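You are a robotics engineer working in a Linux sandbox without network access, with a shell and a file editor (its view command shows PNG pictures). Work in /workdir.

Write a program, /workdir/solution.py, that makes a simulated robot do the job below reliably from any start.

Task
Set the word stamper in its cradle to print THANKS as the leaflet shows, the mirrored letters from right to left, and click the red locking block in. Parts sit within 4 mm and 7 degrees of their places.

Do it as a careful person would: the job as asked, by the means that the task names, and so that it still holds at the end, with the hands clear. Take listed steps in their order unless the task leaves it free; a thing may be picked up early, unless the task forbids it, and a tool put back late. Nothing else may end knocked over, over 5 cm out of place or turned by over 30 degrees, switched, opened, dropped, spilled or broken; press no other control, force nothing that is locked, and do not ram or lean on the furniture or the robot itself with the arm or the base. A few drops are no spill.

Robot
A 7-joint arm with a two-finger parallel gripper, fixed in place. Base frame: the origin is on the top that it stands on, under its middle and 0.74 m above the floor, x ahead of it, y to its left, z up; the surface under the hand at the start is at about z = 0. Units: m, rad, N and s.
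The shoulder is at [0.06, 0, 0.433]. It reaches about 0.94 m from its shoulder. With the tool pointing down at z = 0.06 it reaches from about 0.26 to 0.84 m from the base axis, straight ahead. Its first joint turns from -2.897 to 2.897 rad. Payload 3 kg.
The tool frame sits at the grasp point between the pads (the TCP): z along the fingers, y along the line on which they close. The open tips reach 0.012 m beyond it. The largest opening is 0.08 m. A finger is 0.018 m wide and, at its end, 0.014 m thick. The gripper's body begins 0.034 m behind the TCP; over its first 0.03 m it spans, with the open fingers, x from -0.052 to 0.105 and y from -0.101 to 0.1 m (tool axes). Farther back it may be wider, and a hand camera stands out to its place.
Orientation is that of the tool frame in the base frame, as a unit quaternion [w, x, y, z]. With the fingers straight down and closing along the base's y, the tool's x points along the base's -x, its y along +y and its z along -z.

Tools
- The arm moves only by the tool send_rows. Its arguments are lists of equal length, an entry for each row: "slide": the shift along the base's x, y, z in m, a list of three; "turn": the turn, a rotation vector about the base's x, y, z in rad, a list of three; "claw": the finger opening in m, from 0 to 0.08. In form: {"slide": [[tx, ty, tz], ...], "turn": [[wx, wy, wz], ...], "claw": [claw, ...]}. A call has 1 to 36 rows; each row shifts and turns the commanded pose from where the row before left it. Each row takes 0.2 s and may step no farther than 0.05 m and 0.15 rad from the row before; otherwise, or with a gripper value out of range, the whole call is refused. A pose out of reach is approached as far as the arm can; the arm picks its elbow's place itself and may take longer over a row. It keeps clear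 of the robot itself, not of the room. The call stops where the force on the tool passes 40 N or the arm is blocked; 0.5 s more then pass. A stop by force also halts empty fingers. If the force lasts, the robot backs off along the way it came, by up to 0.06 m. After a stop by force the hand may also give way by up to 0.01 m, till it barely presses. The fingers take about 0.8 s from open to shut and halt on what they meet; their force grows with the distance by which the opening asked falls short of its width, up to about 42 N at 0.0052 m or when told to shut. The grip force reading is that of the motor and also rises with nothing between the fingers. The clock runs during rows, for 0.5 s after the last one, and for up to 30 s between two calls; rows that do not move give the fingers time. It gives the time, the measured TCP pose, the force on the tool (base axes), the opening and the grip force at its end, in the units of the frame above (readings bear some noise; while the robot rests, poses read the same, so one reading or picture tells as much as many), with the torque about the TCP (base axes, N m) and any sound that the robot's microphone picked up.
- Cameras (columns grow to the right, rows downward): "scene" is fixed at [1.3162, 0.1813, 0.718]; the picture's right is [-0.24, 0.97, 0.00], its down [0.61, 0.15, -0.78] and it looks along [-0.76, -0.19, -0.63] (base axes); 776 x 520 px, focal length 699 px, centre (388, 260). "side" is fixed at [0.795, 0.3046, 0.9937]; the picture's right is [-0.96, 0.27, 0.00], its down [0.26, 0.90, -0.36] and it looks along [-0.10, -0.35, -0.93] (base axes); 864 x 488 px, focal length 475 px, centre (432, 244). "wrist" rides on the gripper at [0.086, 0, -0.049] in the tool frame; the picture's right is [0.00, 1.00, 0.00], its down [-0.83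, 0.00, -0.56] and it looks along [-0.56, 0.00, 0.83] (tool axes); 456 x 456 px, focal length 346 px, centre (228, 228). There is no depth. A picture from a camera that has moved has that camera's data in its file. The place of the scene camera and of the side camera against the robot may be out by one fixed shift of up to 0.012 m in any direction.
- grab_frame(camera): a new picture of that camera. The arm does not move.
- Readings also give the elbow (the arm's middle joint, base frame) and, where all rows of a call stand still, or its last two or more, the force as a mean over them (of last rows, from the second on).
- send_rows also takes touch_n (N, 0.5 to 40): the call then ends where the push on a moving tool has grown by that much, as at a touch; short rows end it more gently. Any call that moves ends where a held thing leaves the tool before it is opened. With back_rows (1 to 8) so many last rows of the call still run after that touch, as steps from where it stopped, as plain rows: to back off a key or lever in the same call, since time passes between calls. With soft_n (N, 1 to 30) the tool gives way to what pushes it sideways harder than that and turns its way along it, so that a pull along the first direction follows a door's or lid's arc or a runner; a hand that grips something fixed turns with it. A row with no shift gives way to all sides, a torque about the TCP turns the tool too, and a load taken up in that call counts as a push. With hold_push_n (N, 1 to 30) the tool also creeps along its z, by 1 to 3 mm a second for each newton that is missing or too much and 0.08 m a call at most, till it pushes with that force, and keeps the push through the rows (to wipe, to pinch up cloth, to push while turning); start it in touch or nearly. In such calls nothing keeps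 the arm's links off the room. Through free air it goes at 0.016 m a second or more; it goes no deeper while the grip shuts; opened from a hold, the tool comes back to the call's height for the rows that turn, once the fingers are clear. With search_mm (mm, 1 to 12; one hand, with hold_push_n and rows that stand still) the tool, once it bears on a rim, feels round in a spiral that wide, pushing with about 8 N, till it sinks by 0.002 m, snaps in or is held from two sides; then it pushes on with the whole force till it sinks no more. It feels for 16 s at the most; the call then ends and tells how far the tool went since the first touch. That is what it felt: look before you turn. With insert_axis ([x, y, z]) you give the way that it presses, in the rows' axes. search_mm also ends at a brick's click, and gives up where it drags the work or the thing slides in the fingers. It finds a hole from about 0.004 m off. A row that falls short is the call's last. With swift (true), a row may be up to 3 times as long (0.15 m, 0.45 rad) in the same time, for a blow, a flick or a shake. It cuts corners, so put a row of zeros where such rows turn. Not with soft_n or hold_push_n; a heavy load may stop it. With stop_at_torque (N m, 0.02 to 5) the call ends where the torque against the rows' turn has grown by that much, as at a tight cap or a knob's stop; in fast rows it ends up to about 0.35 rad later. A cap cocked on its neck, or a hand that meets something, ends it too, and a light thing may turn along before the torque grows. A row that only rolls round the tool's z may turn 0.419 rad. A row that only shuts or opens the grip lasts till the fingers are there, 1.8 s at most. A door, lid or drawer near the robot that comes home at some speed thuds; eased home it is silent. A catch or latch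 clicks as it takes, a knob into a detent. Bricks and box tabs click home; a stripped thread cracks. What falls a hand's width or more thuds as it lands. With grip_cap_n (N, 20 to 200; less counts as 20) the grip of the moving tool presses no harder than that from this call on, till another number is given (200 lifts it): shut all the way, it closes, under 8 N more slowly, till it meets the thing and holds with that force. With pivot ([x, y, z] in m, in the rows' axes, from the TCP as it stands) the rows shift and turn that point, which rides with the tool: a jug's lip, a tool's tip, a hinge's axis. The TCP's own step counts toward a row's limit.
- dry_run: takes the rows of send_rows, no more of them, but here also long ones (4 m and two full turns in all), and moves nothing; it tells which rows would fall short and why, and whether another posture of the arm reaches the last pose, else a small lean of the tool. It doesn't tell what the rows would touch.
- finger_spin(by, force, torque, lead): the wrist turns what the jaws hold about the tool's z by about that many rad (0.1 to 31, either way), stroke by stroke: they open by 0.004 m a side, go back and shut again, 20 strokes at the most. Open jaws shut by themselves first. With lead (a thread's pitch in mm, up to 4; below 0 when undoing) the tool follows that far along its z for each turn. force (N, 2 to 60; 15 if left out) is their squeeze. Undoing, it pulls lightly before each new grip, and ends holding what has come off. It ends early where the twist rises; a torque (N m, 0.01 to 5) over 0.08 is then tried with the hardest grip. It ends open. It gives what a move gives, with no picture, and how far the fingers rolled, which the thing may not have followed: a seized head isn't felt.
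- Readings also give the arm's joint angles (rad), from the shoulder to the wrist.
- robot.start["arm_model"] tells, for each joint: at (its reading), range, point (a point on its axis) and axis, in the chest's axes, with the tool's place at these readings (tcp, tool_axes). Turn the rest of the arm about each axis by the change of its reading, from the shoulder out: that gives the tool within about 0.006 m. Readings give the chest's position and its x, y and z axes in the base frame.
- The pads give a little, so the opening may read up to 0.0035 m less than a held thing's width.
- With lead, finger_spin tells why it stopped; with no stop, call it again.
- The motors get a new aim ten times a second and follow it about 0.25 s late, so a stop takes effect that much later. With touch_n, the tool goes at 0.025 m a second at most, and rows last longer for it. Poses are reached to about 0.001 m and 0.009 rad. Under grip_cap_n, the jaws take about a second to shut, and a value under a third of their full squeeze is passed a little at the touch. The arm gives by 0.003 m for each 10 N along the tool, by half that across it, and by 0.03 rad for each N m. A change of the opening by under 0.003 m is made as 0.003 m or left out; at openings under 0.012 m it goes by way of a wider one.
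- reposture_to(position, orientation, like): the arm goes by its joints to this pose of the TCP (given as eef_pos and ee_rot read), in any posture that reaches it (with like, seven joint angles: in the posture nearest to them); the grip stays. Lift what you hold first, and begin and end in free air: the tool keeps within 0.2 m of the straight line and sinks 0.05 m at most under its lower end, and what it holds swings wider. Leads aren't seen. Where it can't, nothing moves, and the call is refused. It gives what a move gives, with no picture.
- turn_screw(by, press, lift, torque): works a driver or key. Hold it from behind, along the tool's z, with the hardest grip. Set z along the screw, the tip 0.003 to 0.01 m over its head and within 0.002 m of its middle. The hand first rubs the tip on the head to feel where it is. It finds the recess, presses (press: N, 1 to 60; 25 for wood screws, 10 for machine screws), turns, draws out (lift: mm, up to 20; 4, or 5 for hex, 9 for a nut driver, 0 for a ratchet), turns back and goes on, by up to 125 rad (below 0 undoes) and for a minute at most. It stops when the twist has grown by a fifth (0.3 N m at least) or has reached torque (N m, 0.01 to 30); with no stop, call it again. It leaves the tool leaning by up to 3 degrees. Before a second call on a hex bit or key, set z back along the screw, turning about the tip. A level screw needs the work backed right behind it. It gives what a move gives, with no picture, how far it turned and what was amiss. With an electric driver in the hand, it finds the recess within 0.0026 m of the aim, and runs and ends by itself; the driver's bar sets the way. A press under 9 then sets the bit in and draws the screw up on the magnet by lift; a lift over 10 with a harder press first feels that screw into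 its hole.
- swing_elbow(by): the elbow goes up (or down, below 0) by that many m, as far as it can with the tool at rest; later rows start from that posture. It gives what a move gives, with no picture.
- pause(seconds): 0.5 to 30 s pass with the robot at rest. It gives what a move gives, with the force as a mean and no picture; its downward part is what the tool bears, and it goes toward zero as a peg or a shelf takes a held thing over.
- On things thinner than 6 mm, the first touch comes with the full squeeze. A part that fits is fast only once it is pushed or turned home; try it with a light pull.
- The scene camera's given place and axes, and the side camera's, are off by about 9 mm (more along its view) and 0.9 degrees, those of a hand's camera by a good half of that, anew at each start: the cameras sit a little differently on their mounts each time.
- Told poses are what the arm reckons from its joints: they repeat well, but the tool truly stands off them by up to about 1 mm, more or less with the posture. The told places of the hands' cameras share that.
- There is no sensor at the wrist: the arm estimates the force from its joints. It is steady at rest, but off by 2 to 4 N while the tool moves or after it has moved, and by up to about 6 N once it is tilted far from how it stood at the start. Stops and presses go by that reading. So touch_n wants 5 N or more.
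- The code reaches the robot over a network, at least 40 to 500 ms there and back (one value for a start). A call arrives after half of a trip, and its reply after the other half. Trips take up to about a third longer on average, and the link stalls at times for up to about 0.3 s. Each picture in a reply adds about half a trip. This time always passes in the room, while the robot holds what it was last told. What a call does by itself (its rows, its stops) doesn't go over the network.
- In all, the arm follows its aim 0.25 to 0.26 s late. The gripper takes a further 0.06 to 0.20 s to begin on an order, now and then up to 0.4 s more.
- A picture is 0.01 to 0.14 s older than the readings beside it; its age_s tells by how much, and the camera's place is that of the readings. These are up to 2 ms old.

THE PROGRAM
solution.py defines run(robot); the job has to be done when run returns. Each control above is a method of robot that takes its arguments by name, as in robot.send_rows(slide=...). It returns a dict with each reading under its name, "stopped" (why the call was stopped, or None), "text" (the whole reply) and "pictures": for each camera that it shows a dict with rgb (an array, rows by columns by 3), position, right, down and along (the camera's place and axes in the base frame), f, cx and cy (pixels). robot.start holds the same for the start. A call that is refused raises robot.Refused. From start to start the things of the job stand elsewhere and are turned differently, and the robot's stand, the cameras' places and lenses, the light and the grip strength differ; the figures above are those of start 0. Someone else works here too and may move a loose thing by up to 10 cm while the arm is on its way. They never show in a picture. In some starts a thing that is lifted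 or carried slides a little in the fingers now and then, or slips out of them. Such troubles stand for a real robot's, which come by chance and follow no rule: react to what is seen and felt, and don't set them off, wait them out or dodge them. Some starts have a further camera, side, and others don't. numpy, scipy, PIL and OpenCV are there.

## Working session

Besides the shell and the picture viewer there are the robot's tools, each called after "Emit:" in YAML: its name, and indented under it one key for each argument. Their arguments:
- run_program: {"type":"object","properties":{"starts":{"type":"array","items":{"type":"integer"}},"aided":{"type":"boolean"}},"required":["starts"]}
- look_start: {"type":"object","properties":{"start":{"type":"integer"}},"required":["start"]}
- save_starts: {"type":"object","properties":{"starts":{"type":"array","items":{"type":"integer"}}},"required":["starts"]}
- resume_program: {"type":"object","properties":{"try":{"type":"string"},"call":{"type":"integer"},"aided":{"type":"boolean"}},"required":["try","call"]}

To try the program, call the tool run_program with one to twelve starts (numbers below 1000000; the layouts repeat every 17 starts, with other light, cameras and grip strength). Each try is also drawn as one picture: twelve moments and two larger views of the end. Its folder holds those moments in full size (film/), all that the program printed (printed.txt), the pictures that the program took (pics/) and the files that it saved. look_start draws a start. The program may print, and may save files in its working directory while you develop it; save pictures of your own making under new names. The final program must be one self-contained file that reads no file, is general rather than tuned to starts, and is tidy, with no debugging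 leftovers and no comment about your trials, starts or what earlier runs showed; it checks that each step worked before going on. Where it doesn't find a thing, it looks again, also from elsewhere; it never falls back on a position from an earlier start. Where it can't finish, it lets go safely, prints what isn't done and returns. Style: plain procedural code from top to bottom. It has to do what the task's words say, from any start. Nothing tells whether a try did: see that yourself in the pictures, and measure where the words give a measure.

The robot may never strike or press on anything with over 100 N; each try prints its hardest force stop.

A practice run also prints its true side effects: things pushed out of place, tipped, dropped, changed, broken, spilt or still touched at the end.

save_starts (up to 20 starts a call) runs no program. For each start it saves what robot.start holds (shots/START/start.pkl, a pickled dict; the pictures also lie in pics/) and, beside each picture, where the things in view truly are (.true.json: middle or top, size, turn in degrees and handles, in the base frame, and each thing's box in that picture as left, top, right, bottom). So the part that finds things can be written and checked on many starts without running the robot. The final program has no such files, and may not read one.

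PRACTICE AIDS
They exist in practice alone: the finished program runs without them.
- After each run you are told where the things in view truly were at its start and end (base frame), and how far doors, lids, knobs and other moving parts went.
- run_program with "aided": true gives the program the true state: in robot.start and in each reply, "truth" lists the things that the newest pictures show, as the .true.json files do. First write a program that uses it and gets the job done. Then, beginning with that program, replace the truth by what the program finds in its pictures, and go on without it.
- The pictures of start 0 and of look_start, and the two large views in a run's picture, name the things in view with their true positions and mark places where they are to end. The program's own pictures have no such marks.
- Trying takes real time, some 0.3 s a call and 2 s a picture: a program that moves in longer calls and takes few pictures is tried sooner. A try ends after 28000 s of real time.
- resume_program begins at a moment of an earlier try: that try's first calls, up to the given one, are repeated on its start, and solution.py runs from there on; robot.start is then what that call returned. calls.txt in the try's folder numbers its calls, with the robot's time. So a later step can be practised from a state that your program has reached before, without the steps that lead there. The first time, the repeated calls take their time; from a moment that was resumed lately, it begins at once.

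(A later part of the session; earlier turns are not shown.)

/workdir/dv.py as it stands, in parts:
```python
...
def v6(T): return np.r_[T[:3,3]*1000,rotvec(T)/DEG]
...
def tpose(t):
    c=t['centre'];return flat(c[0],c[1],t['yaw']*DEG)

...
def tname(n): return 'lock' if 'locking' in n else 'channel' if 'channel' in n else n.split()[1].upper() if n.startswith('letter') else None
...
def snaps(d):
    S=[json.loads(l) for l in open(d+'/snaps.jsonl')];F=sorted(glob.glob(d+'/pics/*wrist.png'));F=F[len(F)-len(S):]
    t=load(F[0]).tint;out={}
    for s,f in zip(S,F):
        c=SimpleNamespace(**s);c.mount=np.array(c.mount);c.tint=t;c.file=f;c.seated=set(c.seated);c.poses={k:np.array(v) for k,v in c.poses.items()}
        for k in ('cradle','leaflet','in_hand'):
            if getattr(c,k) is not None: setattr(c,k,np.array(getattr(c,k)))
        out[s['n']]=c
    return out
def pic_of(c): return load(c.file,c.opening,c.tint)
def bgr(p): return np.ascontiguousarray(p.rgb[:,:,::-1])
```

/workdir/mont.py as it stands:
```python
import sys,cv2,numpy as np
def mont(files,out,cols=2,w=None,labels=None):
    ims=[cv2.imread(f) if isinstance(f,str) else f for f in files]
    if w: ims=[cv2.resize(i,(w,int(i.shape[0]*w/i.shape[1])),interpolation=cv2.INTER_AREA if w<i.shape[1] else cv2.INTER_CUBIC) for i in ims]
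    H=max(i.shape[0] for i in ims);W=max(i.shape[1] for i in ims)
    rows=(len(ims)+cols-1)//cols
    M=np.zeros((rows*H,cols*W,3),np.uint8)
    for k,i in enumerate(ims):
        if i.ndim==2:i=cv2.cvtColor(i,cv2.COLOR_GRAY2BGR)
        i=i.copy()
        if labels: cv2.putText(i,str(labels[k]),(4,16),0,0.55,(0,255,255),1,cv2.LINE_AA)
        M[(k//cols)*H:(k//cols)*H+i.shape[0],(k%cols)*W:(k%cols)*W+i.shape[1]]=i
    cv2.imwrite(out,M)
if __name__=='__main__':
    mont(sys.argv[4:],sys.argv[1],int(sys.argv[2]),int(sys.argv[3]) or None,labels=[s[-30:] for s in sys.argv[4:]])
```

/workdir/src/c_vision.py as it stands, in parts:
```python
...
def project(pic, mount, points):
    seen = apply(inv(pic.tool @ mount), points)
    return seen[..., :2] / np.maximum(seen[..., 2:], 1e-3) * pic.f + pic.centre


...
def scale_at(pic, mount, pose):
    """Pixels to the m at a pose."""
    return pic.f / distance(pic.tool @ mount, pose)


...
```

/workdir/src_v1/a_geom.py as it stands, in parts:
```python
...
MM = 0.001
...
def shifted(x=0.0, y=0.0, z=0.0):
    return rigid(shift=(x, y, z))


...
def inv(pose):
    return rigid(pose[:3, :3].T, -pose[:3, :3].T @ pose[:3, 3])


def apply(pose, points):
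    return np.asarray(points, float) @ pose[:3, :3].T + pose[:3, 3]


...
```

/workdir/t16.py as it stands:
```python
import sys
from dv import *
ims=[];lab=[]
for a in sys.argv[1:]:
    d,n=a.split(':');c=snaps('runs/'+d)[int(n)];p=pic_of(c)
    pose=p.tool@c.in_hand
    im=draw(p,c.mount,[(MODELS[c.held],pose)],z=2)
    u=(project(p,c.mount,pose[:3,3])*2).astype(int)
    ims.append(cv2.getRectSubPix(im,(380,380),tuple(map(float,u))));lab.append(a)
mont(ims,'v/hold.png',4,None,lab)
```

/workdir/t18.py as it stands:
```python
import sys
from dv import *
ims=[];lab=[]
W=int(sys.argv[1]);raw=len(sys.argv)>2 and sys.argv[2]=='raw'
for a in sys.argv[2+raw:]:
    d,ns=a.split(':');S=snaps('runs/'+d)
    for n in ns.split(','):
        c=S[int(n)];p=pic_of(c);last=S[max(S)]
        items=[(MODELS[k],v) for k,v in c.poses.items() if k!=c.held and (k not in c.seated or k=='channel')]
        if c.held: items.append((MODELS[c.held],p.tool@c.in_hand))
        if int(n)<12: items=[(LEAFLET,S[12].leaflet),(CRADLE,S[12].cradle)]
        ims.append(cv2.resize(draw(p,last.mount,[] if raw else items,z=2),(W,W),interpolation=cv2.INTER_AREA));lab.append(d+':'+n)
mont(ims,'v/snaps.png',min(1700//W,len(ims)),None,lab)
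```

View /workdir/v/snaps.png

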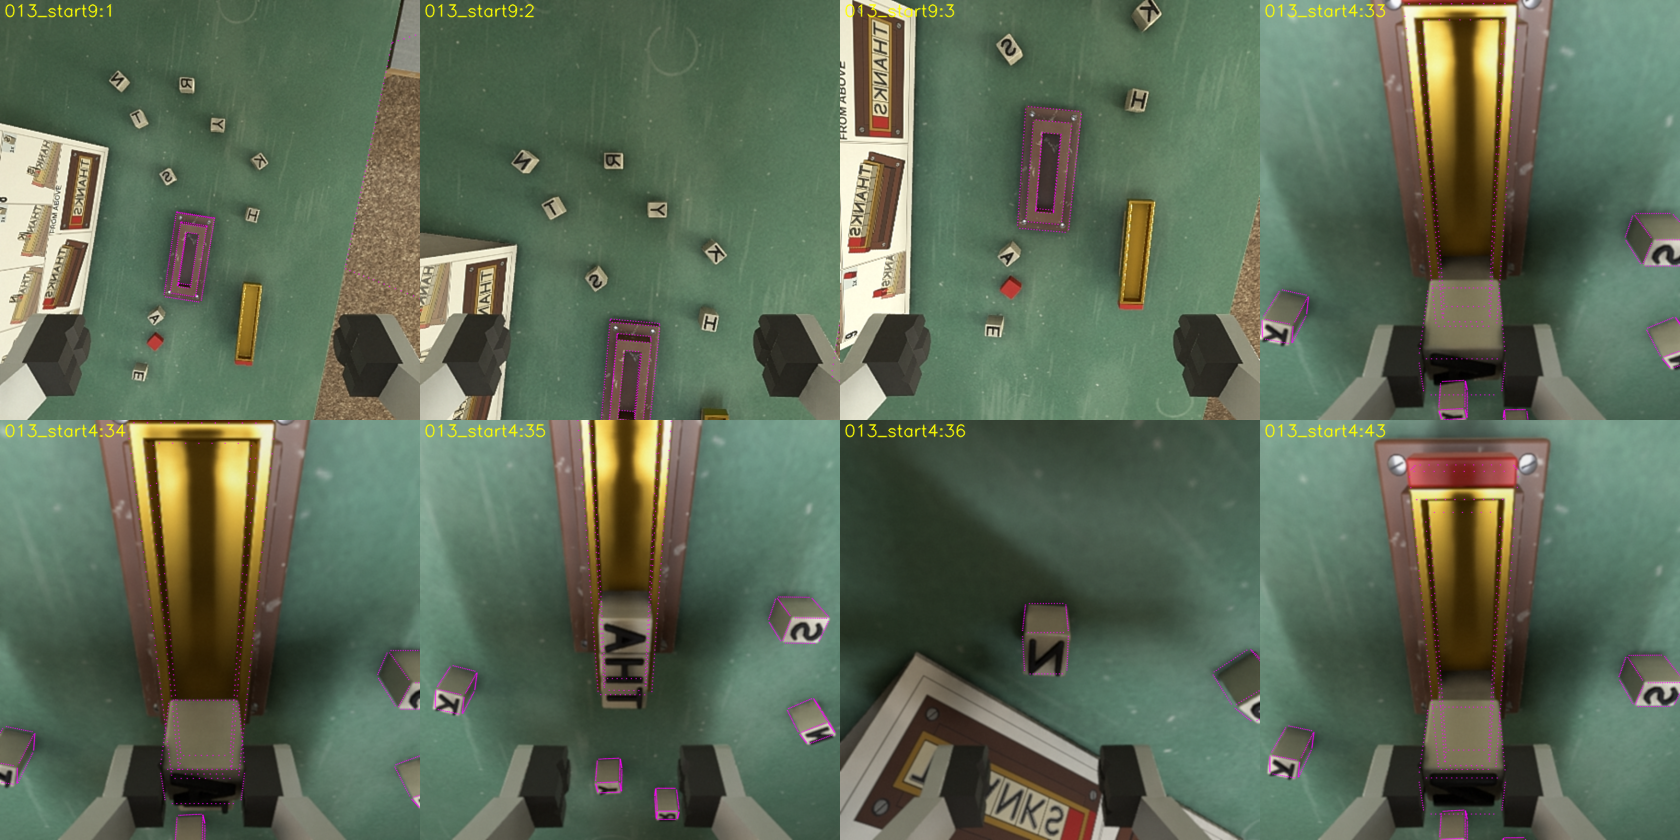

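```bash
cd /workdir; awk -F'[][]' '$2>=43 && $2<=66' runs/013_start4/log.txt | grep  "seat\|down\|home\|check" | cut -c1-110; echo; awk -F'[][]' '$2>=115 && $2<=118' runs/013_start4/log.txt | grep -v "elbow\|->\|press"| cut -c1-130;  echo 5; awk -F'[][]' '$2>=41 && $2<=43 || $2>=65 && $2<=68' runs/013_start5/log.txt | grep -v "elbow\|->\|press\|line"| cut -c1-150; echo 7; awk -F'[][]' '$2>=120 && $2<=121' runs/013_start7/log.txt | grep -v "elbow\|->\|press"| cut -c1-130 | head; python t18.py 420 013_start4:45,55,66,117 013_start5:15,43,51,66 013_start7:80,86,120,121
```

```text
[43] seat channel 0.68 [-3.4 -0.1  0.  -0.   0.   0.4]
[44] seat channel 0.67 [ 0.7  0.2  0.4  0.   0.  -0.1]
[44] down True [-2.3 -0.2  2.7  0.3  0.2 -0. ] [0.7, 1.1, 0.5]
[44] home True [-1.  -0.4  1.4  0.1  0.2 -0.1] [1.4, 1.9, 2.6]
[45] seat channel 0.71 [-0.7 -0.3 -0.5 -0.  -0.  -0.1]
[45]    check N 0.9 N 0.9
[45]    seated N True [-0.9  0.1  2.1  0.2 -1.4  0.1]
[53] seat channel 0.74 [ 0.7  0.1  0.3 -0.   0.   0.2]
[54] seat channel 0.75 [-0.1  0.4  0.2  0.   0.   0. ]
[54] down True [-2.7 -0.3  2.   0.2  0.2 -0.1] [0.7, 2.4, 0.3]
[54] home True [-1.3 -0.1  0.8  0.2  0.1 -0.1] [1.6, 2.0, 3.0]
[55] seat channel 0.8 [ 0.  -0.3 -0.3  0.  -0.  -0.2]
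[55]    check K 0.88 K 0.87
[55]    seated K True [-1.9  0.1  2.7 -0.1 -1.4  0.2]
[63] seat channel 0.81 [-0.1  0.   0.2 -0.   0.   0.1]
[64] seat channel 0.76 [ 0.   0.   0.2 -0.   0.  -0.1]
[64] down True [-1.9 -0.5  3.1 -0.2 -0.   0.2] [-0.7, 1.3, 1.2]
[64] home True [-0.9 -0.4  1.  -0.1  0.1  0.2] [0.4, 1.9, 2.4]
[65] seat channel 0.86 [ 0.2 -0.1 -0.3  0.  -0.   0. ]
[65]    check S 0.93 S 0.78
[65]    seated S True [-1.3 -0.1  2.4 -0.2 -1.   0.2]

[115] track lock 0.87 [ 0.5  0.   0.1 -0.  -0.  -0.1]
[115] track lock 0.88 [-0.9 -0.   0.7  0.  -0.  -0.4]
[115] grip lock 0.0231 30.0 [-1.2, 0.9, -0.4] [ 0.  -0.5  0.3  0.  -0.2  0.1]
[117] hold lock 0.82 [-0.  -0.1  0.1 -0.  -0.  -0. ]
[117] seat channel 0.82 [-0.4 -0.1 -0.2 -0.  -0.   0.2]
[117] short  [ 4.6  0.8 -8.3 -0.1  0.3 -0.1] [2.3, 2.1, 12.9] [-0.325, 0.885, 0.271, 1.693, -0.374, 0.611, -2.988]
[117]    line [ 4.6  0.8 -8.3 -0.1  0.3 -0.1]
[117]    line [ 4.8  0.2 -4.4 -0.1  1.1 -0. ]
[117] short  [-5.9 -0.6  7.9  0.  -0.2  0.1] [3.6, 1.0, 6.5] [-0.323, 0.901, 0.262, 1.717, -0.384, 0.578, -2.974]
[117]    line [-5.9 -0.6  7.9  0.  -0.2  0.1]
[117]    line [-3.1  0.2  5.   0.  -0.6  0.1]
[117]    line [-0.3 -0.8  0.3  0.2 -0.6 -0. ]
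[118] hold lock 0.61 [ 0.4 -0.3  0.1 -0.   0.  -0. ]
[118]    slid? 0.88 [-0.  -0.  -1.3  0.   9.2 -0. ]
[118] seat channel 0.75 [ 4.1 -0.1  0.2  0.   0.  -0. ]
[118]    line [-0.1 -0.1 -0.6 -0.1  0.1 -0.4]
[118] down True [ 0.1 -0.3  2.4  0.   0.1  0.4] [0.0, 1.8, 0.4]
[118] home True [-0.2 -0.3  0.7 -0.3 -0.2 -0.2] [1.7, 1.3, 2.3]
5
[41] hold H 0.89 [-0.1 -0.1  0.3 -0.   0.   0. ]
[41] seat channel 0.63 [-0.7 -0.   0.3  0.   0.  -0.1]
[42] hold H 0.9 [-0.  -0.1  0.3 -0.   0.   0. ]
[42] seat channel 0.6 [-1.5 -0.2  0.1  0.  -0.  -0. ]
[42] down True [-2.8 -0.   2.4 -0.  -0.  -0.1] [0.7, -1.0, 1.9]
[42] home True [-1.2 -0.3  1.5 -0.2  0.  -0.1] [1.6, -0.9, 5.6]
[43] seat channel 0.65 [ 2.7  0.1 -0.4 -0.   0.   0.1]
[43]    check H 0.86 H 0.87
[43]    seated H True [-3.8 -0.2  1.7 -0.2 -0.9  0.3]
[43] NOT SEATED H
[43] plan A [0.65 0.74 0.02 0.   0.   1.27] 0.0322 False
[65] DROP K [539.4 278.2 114.3 154.3 -92.7   0.2] 400.0 0.0 stopped in row 4: the held thing left the tool; the commande
[65] LOST K
[66] search K [0.539 0.28  0.013] {'lock', 'S'} [array([0.512, 0.283, 0.013])]
[67] fallen K 1.12 (array([512.6, 282.5,  10.1,  -2.2, -90. ,  -2.2]), array([-0.999,  0.049,  0.   ]))
[67] plan K [ 0.56  0.53  0.02  0.14 -0.1   0.96] 0.0396 [ 0.95  0.62  0.02 -0.   -0.17  0.  ]
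[68] track K 0.78 [ 3.9 -2.2  0.4 -1.6  0.  -0. ]
7
[121] hold lock 0.71 [ 0.1 -0.2  0.   0.  -0.  -0. ]
[121]    slid? 0.72 [ 0.3 -0.2 -0.1  0.  -0.4 -0. ]
[121] seat channel 0.85 [ 1.  -3.6  0.1 -0.   0.  -1.9]
[121] short  [-47.7   7.5   1.   -0.    0.2  -0.5] [2.5, 1.5, 2.0] [-0.997, 1.389, 0.204, 0.574, -0.22, 1.192, -3.245]
[121]    line [-47.7   7.5   1.   -0.    0.2  -0.5]
[121] short  [-44.4   7.6  -0.6  -0.1   0.1  -0.4] [0.0, 0.5, 2.7] [-0.97, 1.435, 0.148, 0.482, -0.161, 1.232, -3.264]
[121]    line [-44.4   7.6  -0.6  -0.1   0.1  -0.4]
[121] short  [-45.7   7.8   0.5  -0.1   0.1  -0.4] [0.2, 0.6, 2.6] [-0.97, 1.436, 0.148, 0.482, -0.161, 1.232, -3.264]
[121]    line [-45.7   7.8   0.5  -0.1   0.1  -0.4]
[121] short  [-44.1   6.2   0.8  -0.    0.2  -0.5] [1.2, 1.3, 1.3] [-0.97, 1.435, 0.148, 0.483, -0.161, 1.23, -3.264]
```

View /workdir/v/snaps.png

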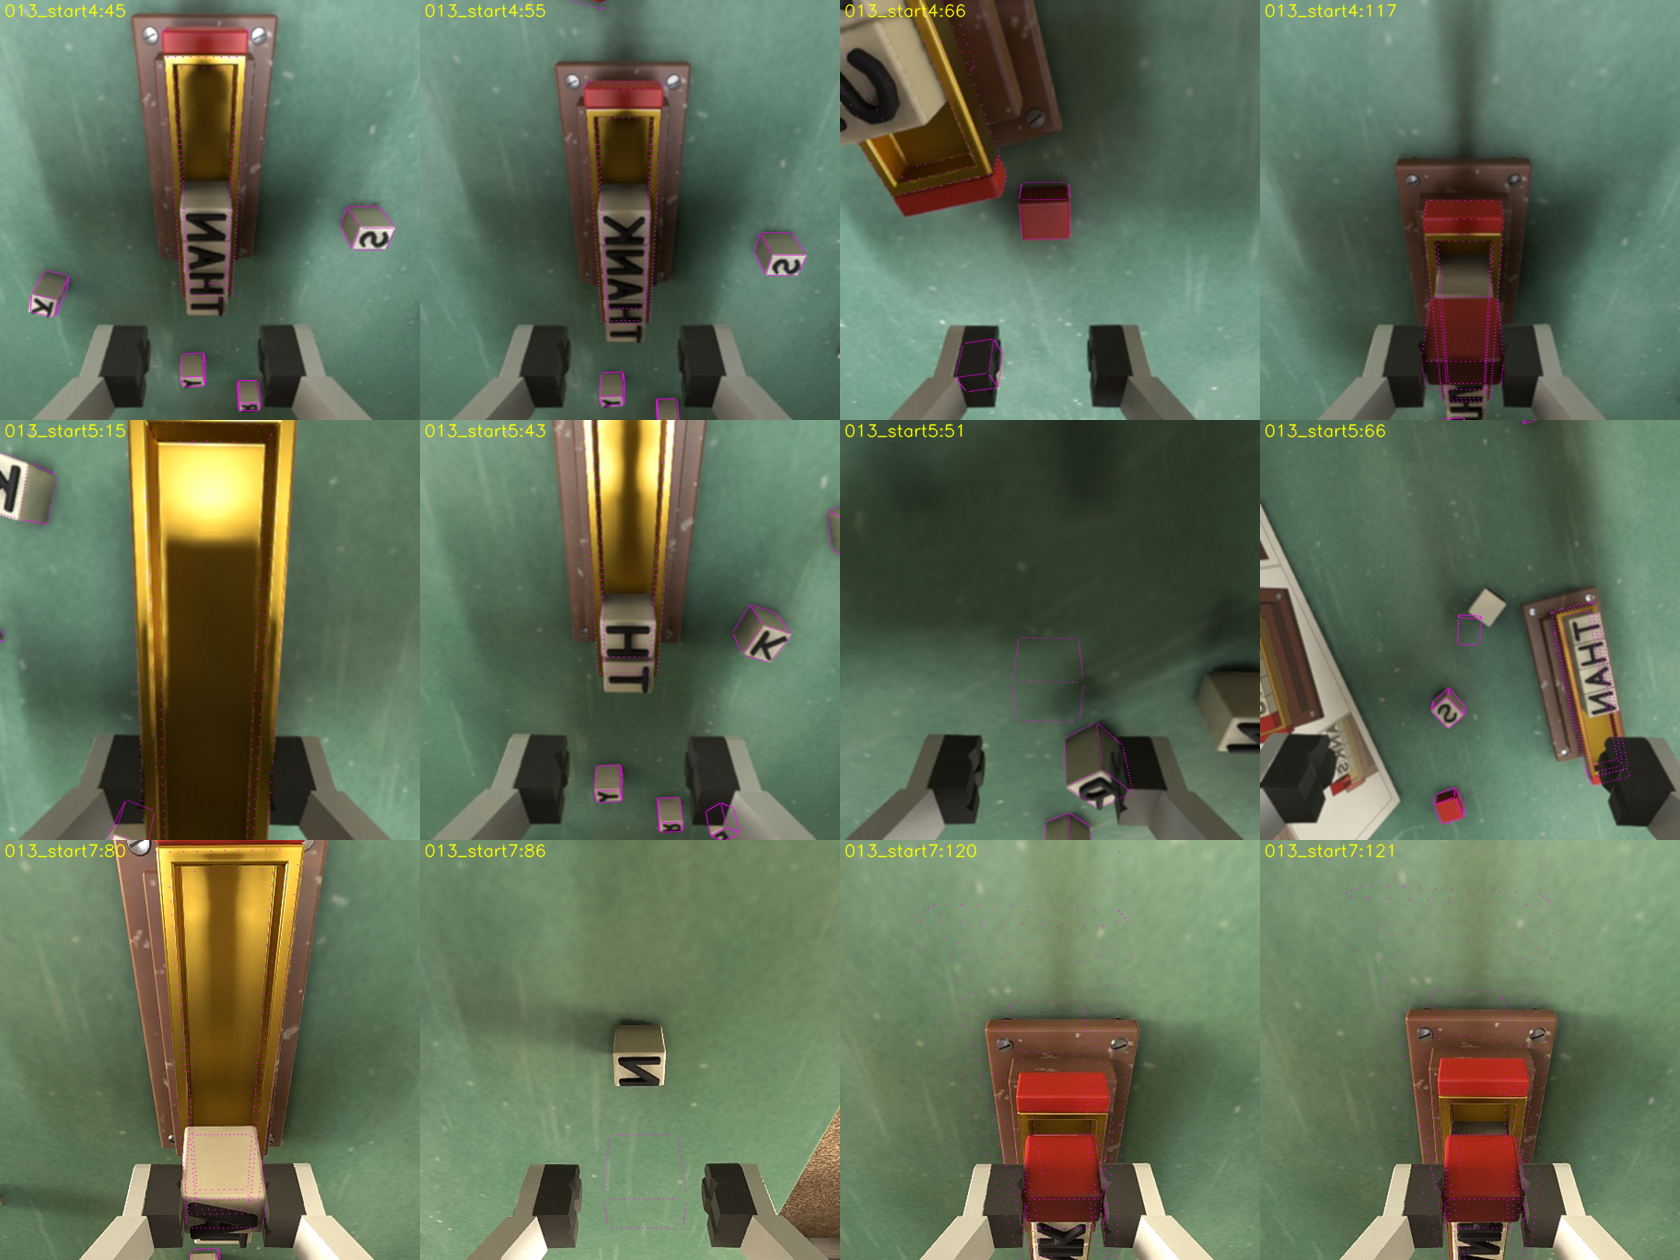

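```bash
cd /workdir; sed -i "s|F=sorted(glob.glob(d+'/pics/\*wrist.png'));F=|F=sorted(glob.glob(d+'/pics/*wrist.png'),key=lambda f:int(f.split('/')[-1].split('_')[0]));F=|" dv.py; python t18.py 420 013_start4:117,118,119,135,143,144,145,146 013_start7:80,86,120,121; python - <<'E'
from dv import *
S=snaps('runs/013_start4')
for n in (116,117,118,119,135,136,143,144,145,146):
    c=S[n];p=pic_of(c);print(n,v6(p.tool)[:3],[(tname(t['name']),t['centre'],t['tilt']) for t in c.truth if tname(t['name']) in ('lock','S','K','N')])
E
awk -F'[][]' '$2>=134' runs/013_start4/log.txt | grep -v "elbow\|->\|press\|track\|check\|seated"| cut -c1-130 | head -40
```

```text
116 [652.68  99.41  26.23] [('N', [0.65, -0.045, 0.06], 0), ('K', [0.67, -0.045, 0.06], 0), ('S', [0.692, -0.045, 0.06], 0), ('lock', [0.652, 0.104, 0.012], 180)]
117 [714.93 -45.77 111.62] [('N', [0.65, -0.045, 0.06], 0), ('K', [0.67, -0.045, 0.06], 0), ('S', [0.692, -0.045, 0.06], 0), ('lock', [0.711, -0.046, 0.097], 180)]
118 [714.42 -44.58  88.06] [('N', [0.653, -0.043, 0.064], 33), ('K', [0.618, -0.248, 0.012], 90), ('S', [0.682, -0.046, 0.056], 90), ('lock', [0.711, -0.045, 0.074], 174)]
119 [665.59 106.6   52.85] [('N', [0.653, -0.043, 0.064], 33), ('K', [0.618, -0.248, 0.012], 90), ('S', [0.68, -0.046, 0.056], 90), ('lock', [0.671, 0.107, 0.04], 177)]
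135 [654.19 114.8  224.06] [('N', [0.653, -0.043, 0.064], 33), ('K', [0.618, -0.248, 0.012], 90), ('S', [0.68, -0.046, 0.056], 90), ('lock', [0.609, 0.114, 0.008], 90)]
136 [651.31 118.31  80.2 ] [('N', [0.653, -0.043, 0.064], 33), ('K', [0.618, -0.248, 0.012], 90), ('S', [0.68, -0.046, 0.056], 90), ('lock', [0.609, 0.114, 0.008], 90)]
143 [711.37 -45.22 112.51] [('N', [0.653, -0.043, 0.064], 33), ('K', [0.618, -0.248, 0.012], 90), ('S', [0.68, -0.046, 0.056], 90), ('lock', [0.707, -0.045, 0.098], 0)]
144 [711.68 -45.08  88.81] [('N', [0.653, -0.043, 0.064], 33), ('K', [0.618, -0.248, 0.012], 90), ('S', [0.68, -0.046, 0.056], 90), ('lock', [0.708, -0.045, 0.075], 0)]
145 [708.59 -44.78 141.55] [('N', [0.652, -0.043, 0.064], 32), ('K', [0.618, -0.248, 0.012], 90), ('S', [0.679, -0.045, 0.056], 90), ('lock', [0.706, -0.045, 0.058], 0)]
146 [679.59 -48.72 182.26] [('N', [0.652, -0.043, 0.064], 32), ('K', [0.618, -0.248, 0.012], 90), ('S', [0.679, -0.045, 0.056], 90), ('lock', [0.706, -0.045, 0.058], 0)]
[134] DROP lock [ 636.4  113.5  114.8   21.2 -178.7    0.4] 964.0 0.0 stopped in row 5: the held thing left the tool; the commande
[134] LOST lock
[135] search lock [0.64  0.114 0.012] {'lock'} [array([0.816, 0.259, 0.013])]
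[135] plan lock [0.2  0.57 0.02 0.05 0.56 3.05] 0.0376 [ 0.25  0.59  0.02 -0.84  0.03  1.54]
[136]    line [-0.  -0.2  0.2 -0.2 -0.1 -0. ]
[137] grip lock 0.0231 30.1 [1.3, 3.3, -0.9] [-0.3  0.5 -0.6  0.1  0.2 -0.1]
[139] hold lock 0.97 [-0.   0.1  0.   0.  -0.  -0. ]
[139] plan lock [ 0.23  0.59  0.02 -0.    0.    1.57] 0.0376 False
[140]    line [-0.   0.7  0.5  0.1  0.2  0.4]
[141] grip lock 0.0231 29.8 [-0.8, 1.9, 0.0] [ 0.5  0.1 -0.1 -0.1 -0.2  0.2]
[143] hold lock 0.79 [-0.  -0.1  0.1  0.  -0.  -0. ]
[143]    slid? 0.8 [-0.  -0.1  0.2 -0.  -0.6 -0. ]
[143] seat channel 0.81 [-0.5  0.  -0.  -0.   0.  -0.1]
[143]    line [-0.2 -0.7  0.3  0.2  0.1 -0.1]
[143]    line [ 0.1  0.6  0.2  0.2  0.1 -0.1]
[143]    line [ 0.3 -0.   0.1 -0.3 -0.2 -0.1]
[144] hold lock 0.81 [ 0.2 -0.1  0.  -0.   0.   0. ]
[144] seat channel 0.75 [ 0.4 -0.2  0.  -0.  -0.  -0. ]
[144]    line [-0.6  0.1 -0.4  0.2  0.1 -0.1]
[144] down True [-0.2 -0.4  3.  -0.2  0.2  0.1] [7.1, 2.3, -1.8]
[144] home True [-0.7 -0.3  1.1 -0.2  0.2  0.1] [4.3, 2.8, 0.4]
[144] sound heard: snap
[145] seat channel 0.82 [-0.3 -0.  -0.2  0.  -0.   0.2]
[146] seat channel 0.89 [-0.5 -0.1 -0.2  0.  -0.   0. ]
[146] FINAL [np.False_, np.True_, np.True_, False, np.False_, False, False, np.True_] 1059.3
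```

View /workdir/v/snaps.png

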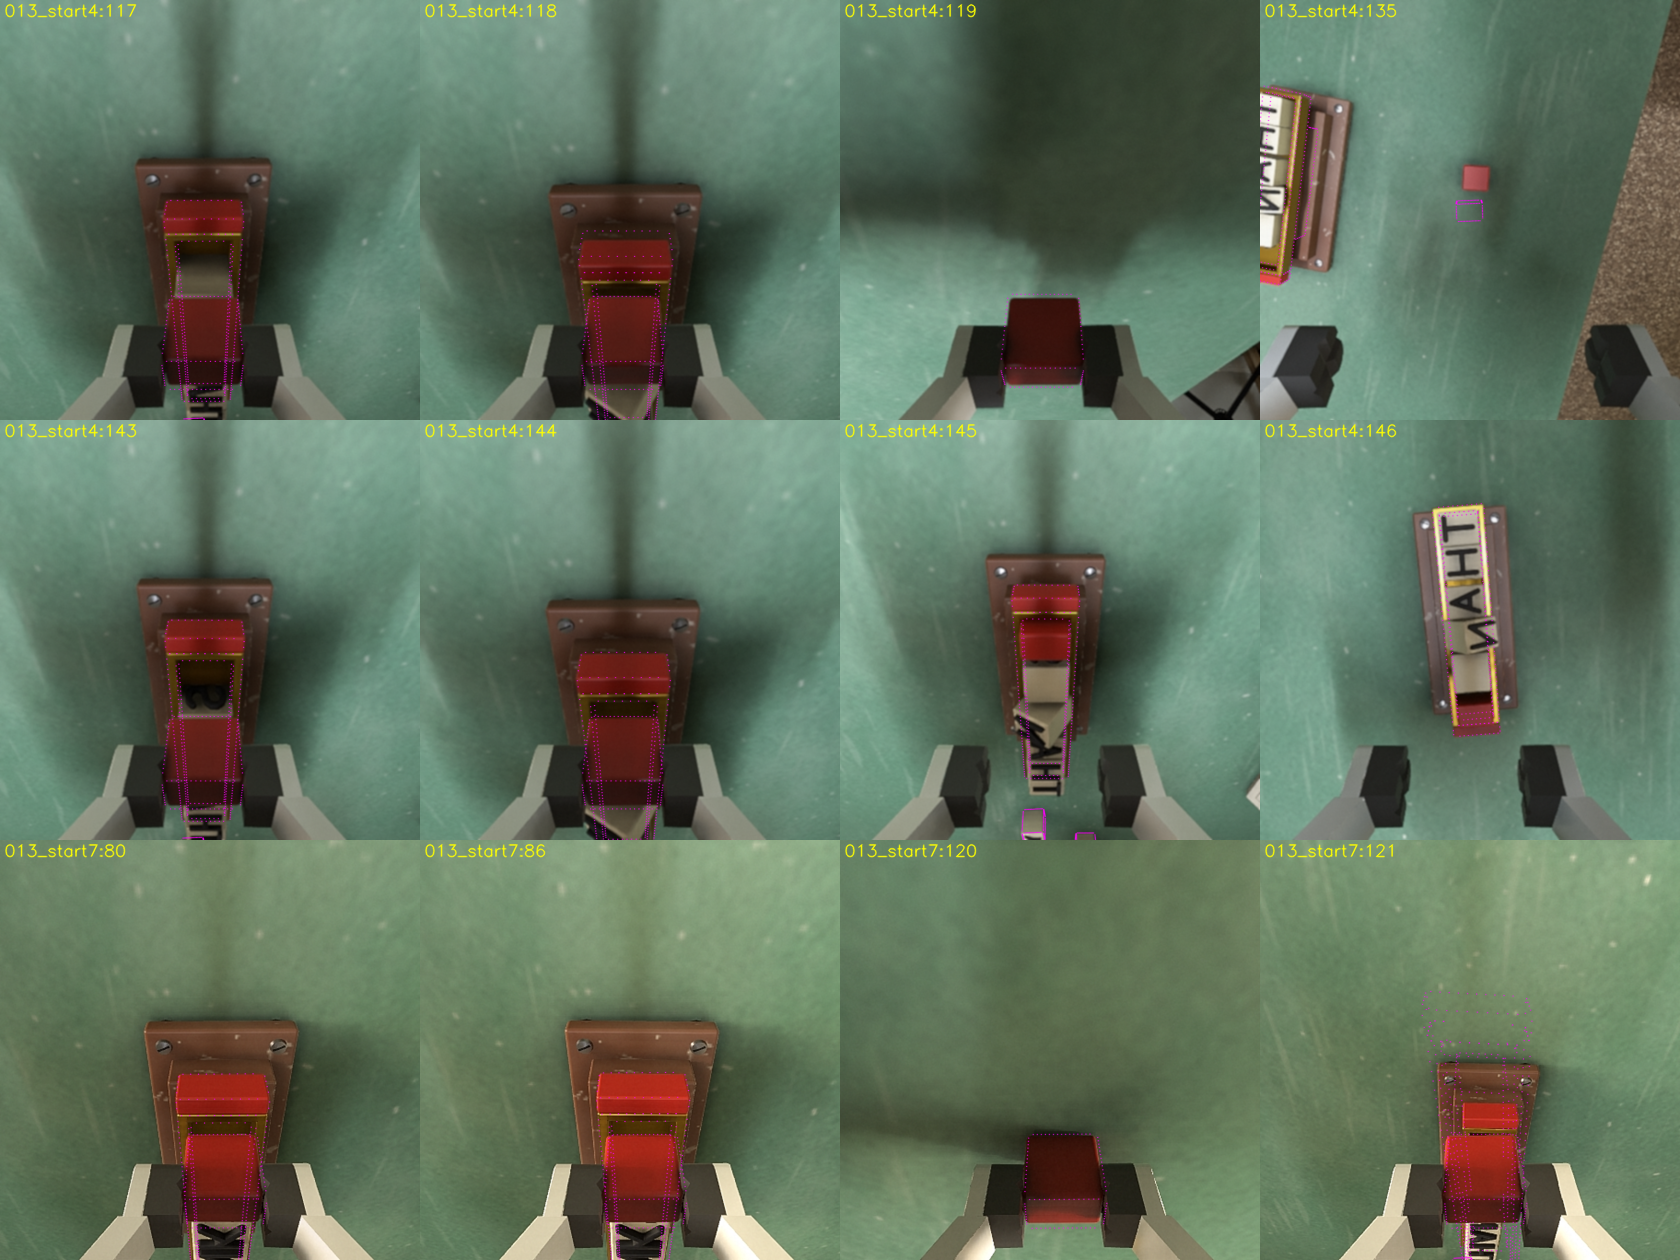

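```bash
cd /workdir; cat > t19.py <<'E'
import sys
from dv import *
d=sys.argv[1];S=snaps('runs/'+d)
for n in map(int,sys.argv[2].split(',')):
    c=S[n];p=pic_of(c);T={tname(t['name']):t for t in c.truth}
    ch=tpose(T['channel'])@shifted(.004);ch[2,3]=0.012
    bel=c.poses['channel']
    s=f"{n} chan true-bel {v6(inv(bel)@ch)[[0,1,2,5]].round(1)} "
    for k in 'THANKS':
        if k in T and k in c.seated: s+=f"{k}{apply(inv(ch),T[k]['centre'])[0]*1000:.1f} "
    if c.held: s+=f"| {c.held} true {(apply(inv(ch),T[c.held]['centre'])*1000).round(1)} yaw {T[c.held]['yaw']-T['channel']['yaw']} bel {v6(inv(bel)@p.tool@c.in_hand)[[0,1,2,5]].round(1)}"
    print(s)
E
python t19.py 013_start7 79,80,81,82,83,84,85,86,94,96,114,115,116,121; awk -F'[][]' '$2>=76 && $2<=80 || $2>=114 && $2<=120' runs/013_start7/log.txt | grep -v "elbow\|->\|line"| cut -c1-130; python t16.py 013_start7:78 013_start7:80 013_start7:86 013_start7:114
```

```text
79 chan true-bel [-0.7 -0.1 -1.2 -0.2] T58.2 H38.4 A18.6 N-1.2 K-22.4 S-42.2 | lock true [-62.   -1.4  85. ] yaw 0.0 bel [-62.6  -0.5  86.4  -0.3]
80 chan true-bel [-0.8  0.  -1.1 -0.1] T58.2 H38.4 A18.6 N-1.2 K-22.4 S-42.2 | lock true [-62.7  -0.7  62. ] yaw 0.0 bel [-63.7  -0.   63.1   0.2]
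81 chan true-bel [-0.6  0.1 -1.1 -0.1] T58.9 H38.4 A18.6 N-1.2 K-21.0 S-40.8 | lock true [-59.9  -0.7  66. ] yaw 0.0 bel [-60.1   0.2  67.7  -0.3]
82 chan true-bel [-0.6 -0.1 -1.1 -0.1] T58.9 H38.4 A18.6 N-1.2 K-21.0 S-40.8 | lock true [-62.7  -0.7  62. ] yaw 0.0 bel [-63.   -0.1  63.6   0.3]
83 chan true-bel [-0.6 -1.2 -1.1 -1.2] T58.9 H38.4 A18.6 N-1.2 K-21.0 S-40.8 | lock true [-59.9  -0.7  67. ] yaw 1.0 bel [-59.6  -0.3  68.4   0. ]
84 chan true-bel [-0.6 -1.5 -0.9 -1.3] T58.9 H38.4 A18.6 N-1.2 K-21.0 S-40.8 | lock true [-62.7  -0.7  62. ] yaw 1.0 bel [-62.6  -0.5  63.8  -0.1]
85 chan true-bel [-1.  -1.4 -1.2 -1.5] T58.9 H38.4 A18.6 N-1.2 K-21.0 S-40.8 | lock true [-59.2  -0.   67. ] yaw 1.0 bel [-60.2   0.8  68.2  -0.3]
86 chan true-bel [-0.5 -1.3 -1.  -1.1] T58.9 H38.4 A18.6 N-1.2 K-21.0 S-40.8 | lock true [-62.7  -0.7  62. ] yaw 1.0 bel [-63.6  -0.1  63.8   0.1]
94 chan true-bel [-0.8  0.1 -1.2 -0.3] T58.2 H38.4 A18.6 N-1.2 K-21.0 S-41.5 | lock true [-62.  -0.  62.] yaw 1.0 bel [-62.9   0.1  63.8   0.1]
96 chan true-bel [-0.7  0.4 -1.2 -0.3] T58.2 H38.4 A18.6 N-1.2 K-21.0 S-41.5 | lock true [-62.   -1.4  63. ] yaw 1.0 bel [-62.7  -0.3  63.9   0.1]
114 chan true-bel [-0.4  0.5 -1.3 -0.3] T58.2 H38.4 A18.6 N-1.2 K-21.0 S-40.8 | lock true [-68.3  -2.1  64. ] yaw 0.0 bel [-74.5  -1.6  67.8   0.3]
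115 chan true-bel [-0.7 -1.3 -1.2 -1.4] T58.2 H38.4 A18.6 N-1.2 K-21.0 S-41.5 | lock true [-69.1  -1.4  72. ] yaw 1.0 bel [-81.5  -2.   78.4   0. ]
116 chan true-bel [-0.6 -1.7 -1.2 -1.4] T58.2 H38.4 A18.6 N-1.2 K-21.0 S-41.5 | lock true [-88.9  -4.2  72. ] yaw 1.0 bel [-124.    -7.2   83.    -0.1]
121 chan true-bel [-1.6 -3.5 -1.5 -2.2] T58.2 H38.4 A18.6 N-1.2 K-21.0 S-41.5 | lock true [-124.9   -9.2  111. ] yaw 2.0 bel [-244.1  -22.2  144.3    0.1]
[77] track lock 0.76 [ 0.6 -0.   0.1  0.  -0.  -0.4]
[77] track lock 0.8 [-1.5 -0.1  1.3  0.   0.  -0. ]
[77] grip lock 0.0232 28.3 [-0.8, 1.3, 3.3] [ 0.   0.1  0.   0.3  0.  -0. ]
[79] hold lock 0.68 [ 0.  -0.2  0.1  0.  -0.  -0. ]
[79]    slid? 0.7 [ 0.5 -0.2 -0.2  0.  -0.9 -0. ]
[79] seat channel 0.88 [ 0.1 -0.1 -0.1  0.  -0.  -0. ]
[80] hold lock 0.69 [ 0.1 -0.2  0.   0.  -0.  -0. ]
[80]    slid? 0.7 [ 0.6 -0.2 -0.2  0.  -0.7 -0. ]
[80] seat channel 0.92 [-0.2 -0.1  0.   0.  -0.  -0. ]
[80] short stopped in row 4: the force on the tool changed by as much as was aske [-0.4 -0.2 -8.  -0.1  0.1 -0.2] [-1.2, -0.6, 2.2
[80] down False [ 1.  -0.2 10.4  0.1  0.1  0.2] [-1.2, -0.6, 2.2]
[114] hold lock 0.7 [ 0.1 -0.1 -0.   0.  -0.  -0. ]
[114]    slid? 0.73 [ 1.  -0.2 -0.5  0.  -1.  -0. ]
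[114] seat channel 0.77 [ 0.2  1.7 -0.1  0.   0.   1.1]
[114] short stopped in row 6: the force on the tool changed by as much as was aske [ 0.9 -0.4 -4.4 -0.3 -0.1  0.1] [-0.8, -0.1, 3.
[114] down False [ 1.3 -0.4  8.1  0.3 -0.1 -0.1] [-0.8, -0.1, 3.8]
[115] hold lock 0.71 [ 0.1 -0.2 -0.   0.  -0.  -0. ]
[115]    slid? 0.74 [ 0.9 -0.3 -0.5  0.  -1.2 -0. ]
[115] seat channel 0.75 [-0.3  0.3 -0.  -0.  -0.   0.1]
[116] hold lock 0.66 [-0.1 -0.2 -0.   0.  -0.  -0. ]
[116]    slid? 0.72 [-0.2 -0.2  0.2  0.  -1.5 -0. ]
[116] seat channel 0.73 [ 0.5  1.2  0.1 -0.   0.   0.7]
[116] down True [-8.5 -1.1  8.4 -0.1  0.1 -0.2] [-1.3, -1.0, 4.3]
[117] hold lock 0.96 [-0.  -0.1 -0.1  0.  -0.  -0. ]
[117] short stopped in row 6: the force on the tool changed by as much as was aske [-0.5  0.5 -2.4 -0.1  0.   0.1] [0.4, -0.1, 3.9
[117] plan lock [-0.73  0.59  0.02 -0.    0.   -0.  ] 0.0376 False
[119] track lock 0.69 [ 1.3 -0.2  0.1  0.   0.   0.6]
[119] track lock 0.75 [-2.3  0.1  1.1  0.   0.  -0.2]
[119] grip lock 0.0232 27.6 [-0.6, 0.7, 2.9] [-0.5 -0.2  0.4 -0.1  0.  -0.3]
```

View /workdir/v/hold.png

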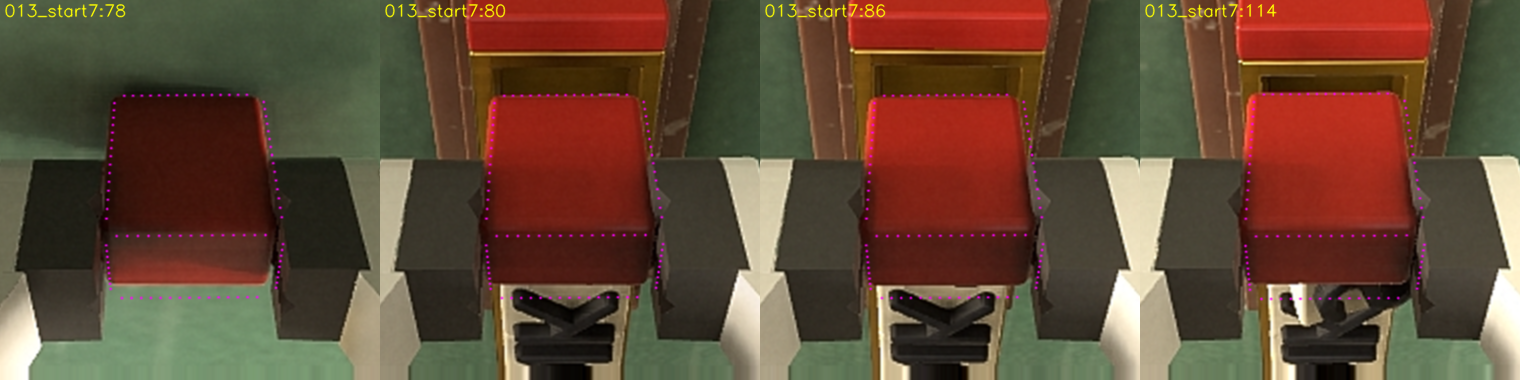

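```bash
cd /workdir; cat > t20.py <<'E'
import sys
from dv import *
ims=[];lab=[]
for a in sys.argv[1:]:
    d,name,ns=a.split(':');S=snaps('runs/'+d)
    for n in map(int,ns.split(',')):
        c=S[n];p=pic_of(c);t=[t for t in c.truth if tname(t['name'])==name]
        if not t: continue
        t=t[0];P=shifted(*t['centre']);s=scale_at(p,c.mount,P)*MM;u=project(p,c.mount,P[:3,3]);r=int(28*s)
        crop=lambda im:cv2.resize(cv2.getRectSubPix(im,(2*r,2*r),tuple(map(float,u))),(200,200),interpolation=cv2.INTER_CUBIC)
        ims.append(crop(bgr(p)));lab.append(f"{d[-2:]}:{n} {s:.1f} z{t['centre'][2]}")
mont(ims,'v/f.png',8,None,lab)
E
grep -n "fallen" runs/013_start5/log.txt | head -12 | cut -c1-140;  python t20.py 013_start5:H:32,33,34,35 013_start5:K:66,67,68,69,70,71,72,73,74,75,76,77
```

```text
62:[33] fallen H 1.26 (array([510.3, 207.1,  10.1,  75.4, -65.1,  75.4]), array([ 0.146, -0.989, -0.   ]))
154:[67] fallen K 1.12 (array([512.6, 282.5,  10.1,  -2.2, -90. ,  -2.2]), array([-0.999,  0.049,  0.   ]))
164:[71] fallen K 1.17 (array([512.8, 283. ,  10.1,  -3.5, -90. ,  -3.5]), array([-0.997,  0.077,  0.   ]))
175:[75] fallen K 1.11 (array([512.2, 283.7,  10.1,  -2.1, -90. ,  -2.1]), array([-0.999,  0.048,  0.   ]))
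185:[79] fallen K 1.12 (array([513.7, 283.8,  10.1,  -3.6, -89.9,  -3.6]), array([-0.997,  0.08 , -0.   ]))
196:[83] fallen K 1.11 (array([513.1, 284.1,  10.1,  -2. , -90. ,  -2. ]), array([-0.999,  0.045,  0.   ]))
208:[87] fallen K 1.12 (array([513.9, 283.7,  10.1,  -2. , -90. ,  -2. ]), array([-0.999,  0.045,  0.   ]))
218:[91] fallen K 1.13 (array([ 514.9,  283.9,   10.1, -124.7,    5.4,  124.7]), array([-0.996,  0.087, -0.   ]))
228:[95] fallen K 1.14 (array([516.2, 283.4,  10.1,  -1.9, -90. ,  -1.9]), array([-0.999,  0.042,  0.   ]))
241:[99] fallen K 1.13 (array([515.2, 283.8,  10.1,  -2.3, -90. ,  -2.3]), array([-0.999,  0.051,  0.   ]))
253:[103] fallen K 1.16 (array([516.2, 283.9,  10.1,  -2.6, -90. ,  -2.6]), array([-0.998,  0.057, -0.   ]))
263:[107] fallen K 1.14 (array([517.2, 283.9,  10.1,  -1.2, -90. ,  -1.2]), array([-1.   ,  0.028,  0.   ]))
```

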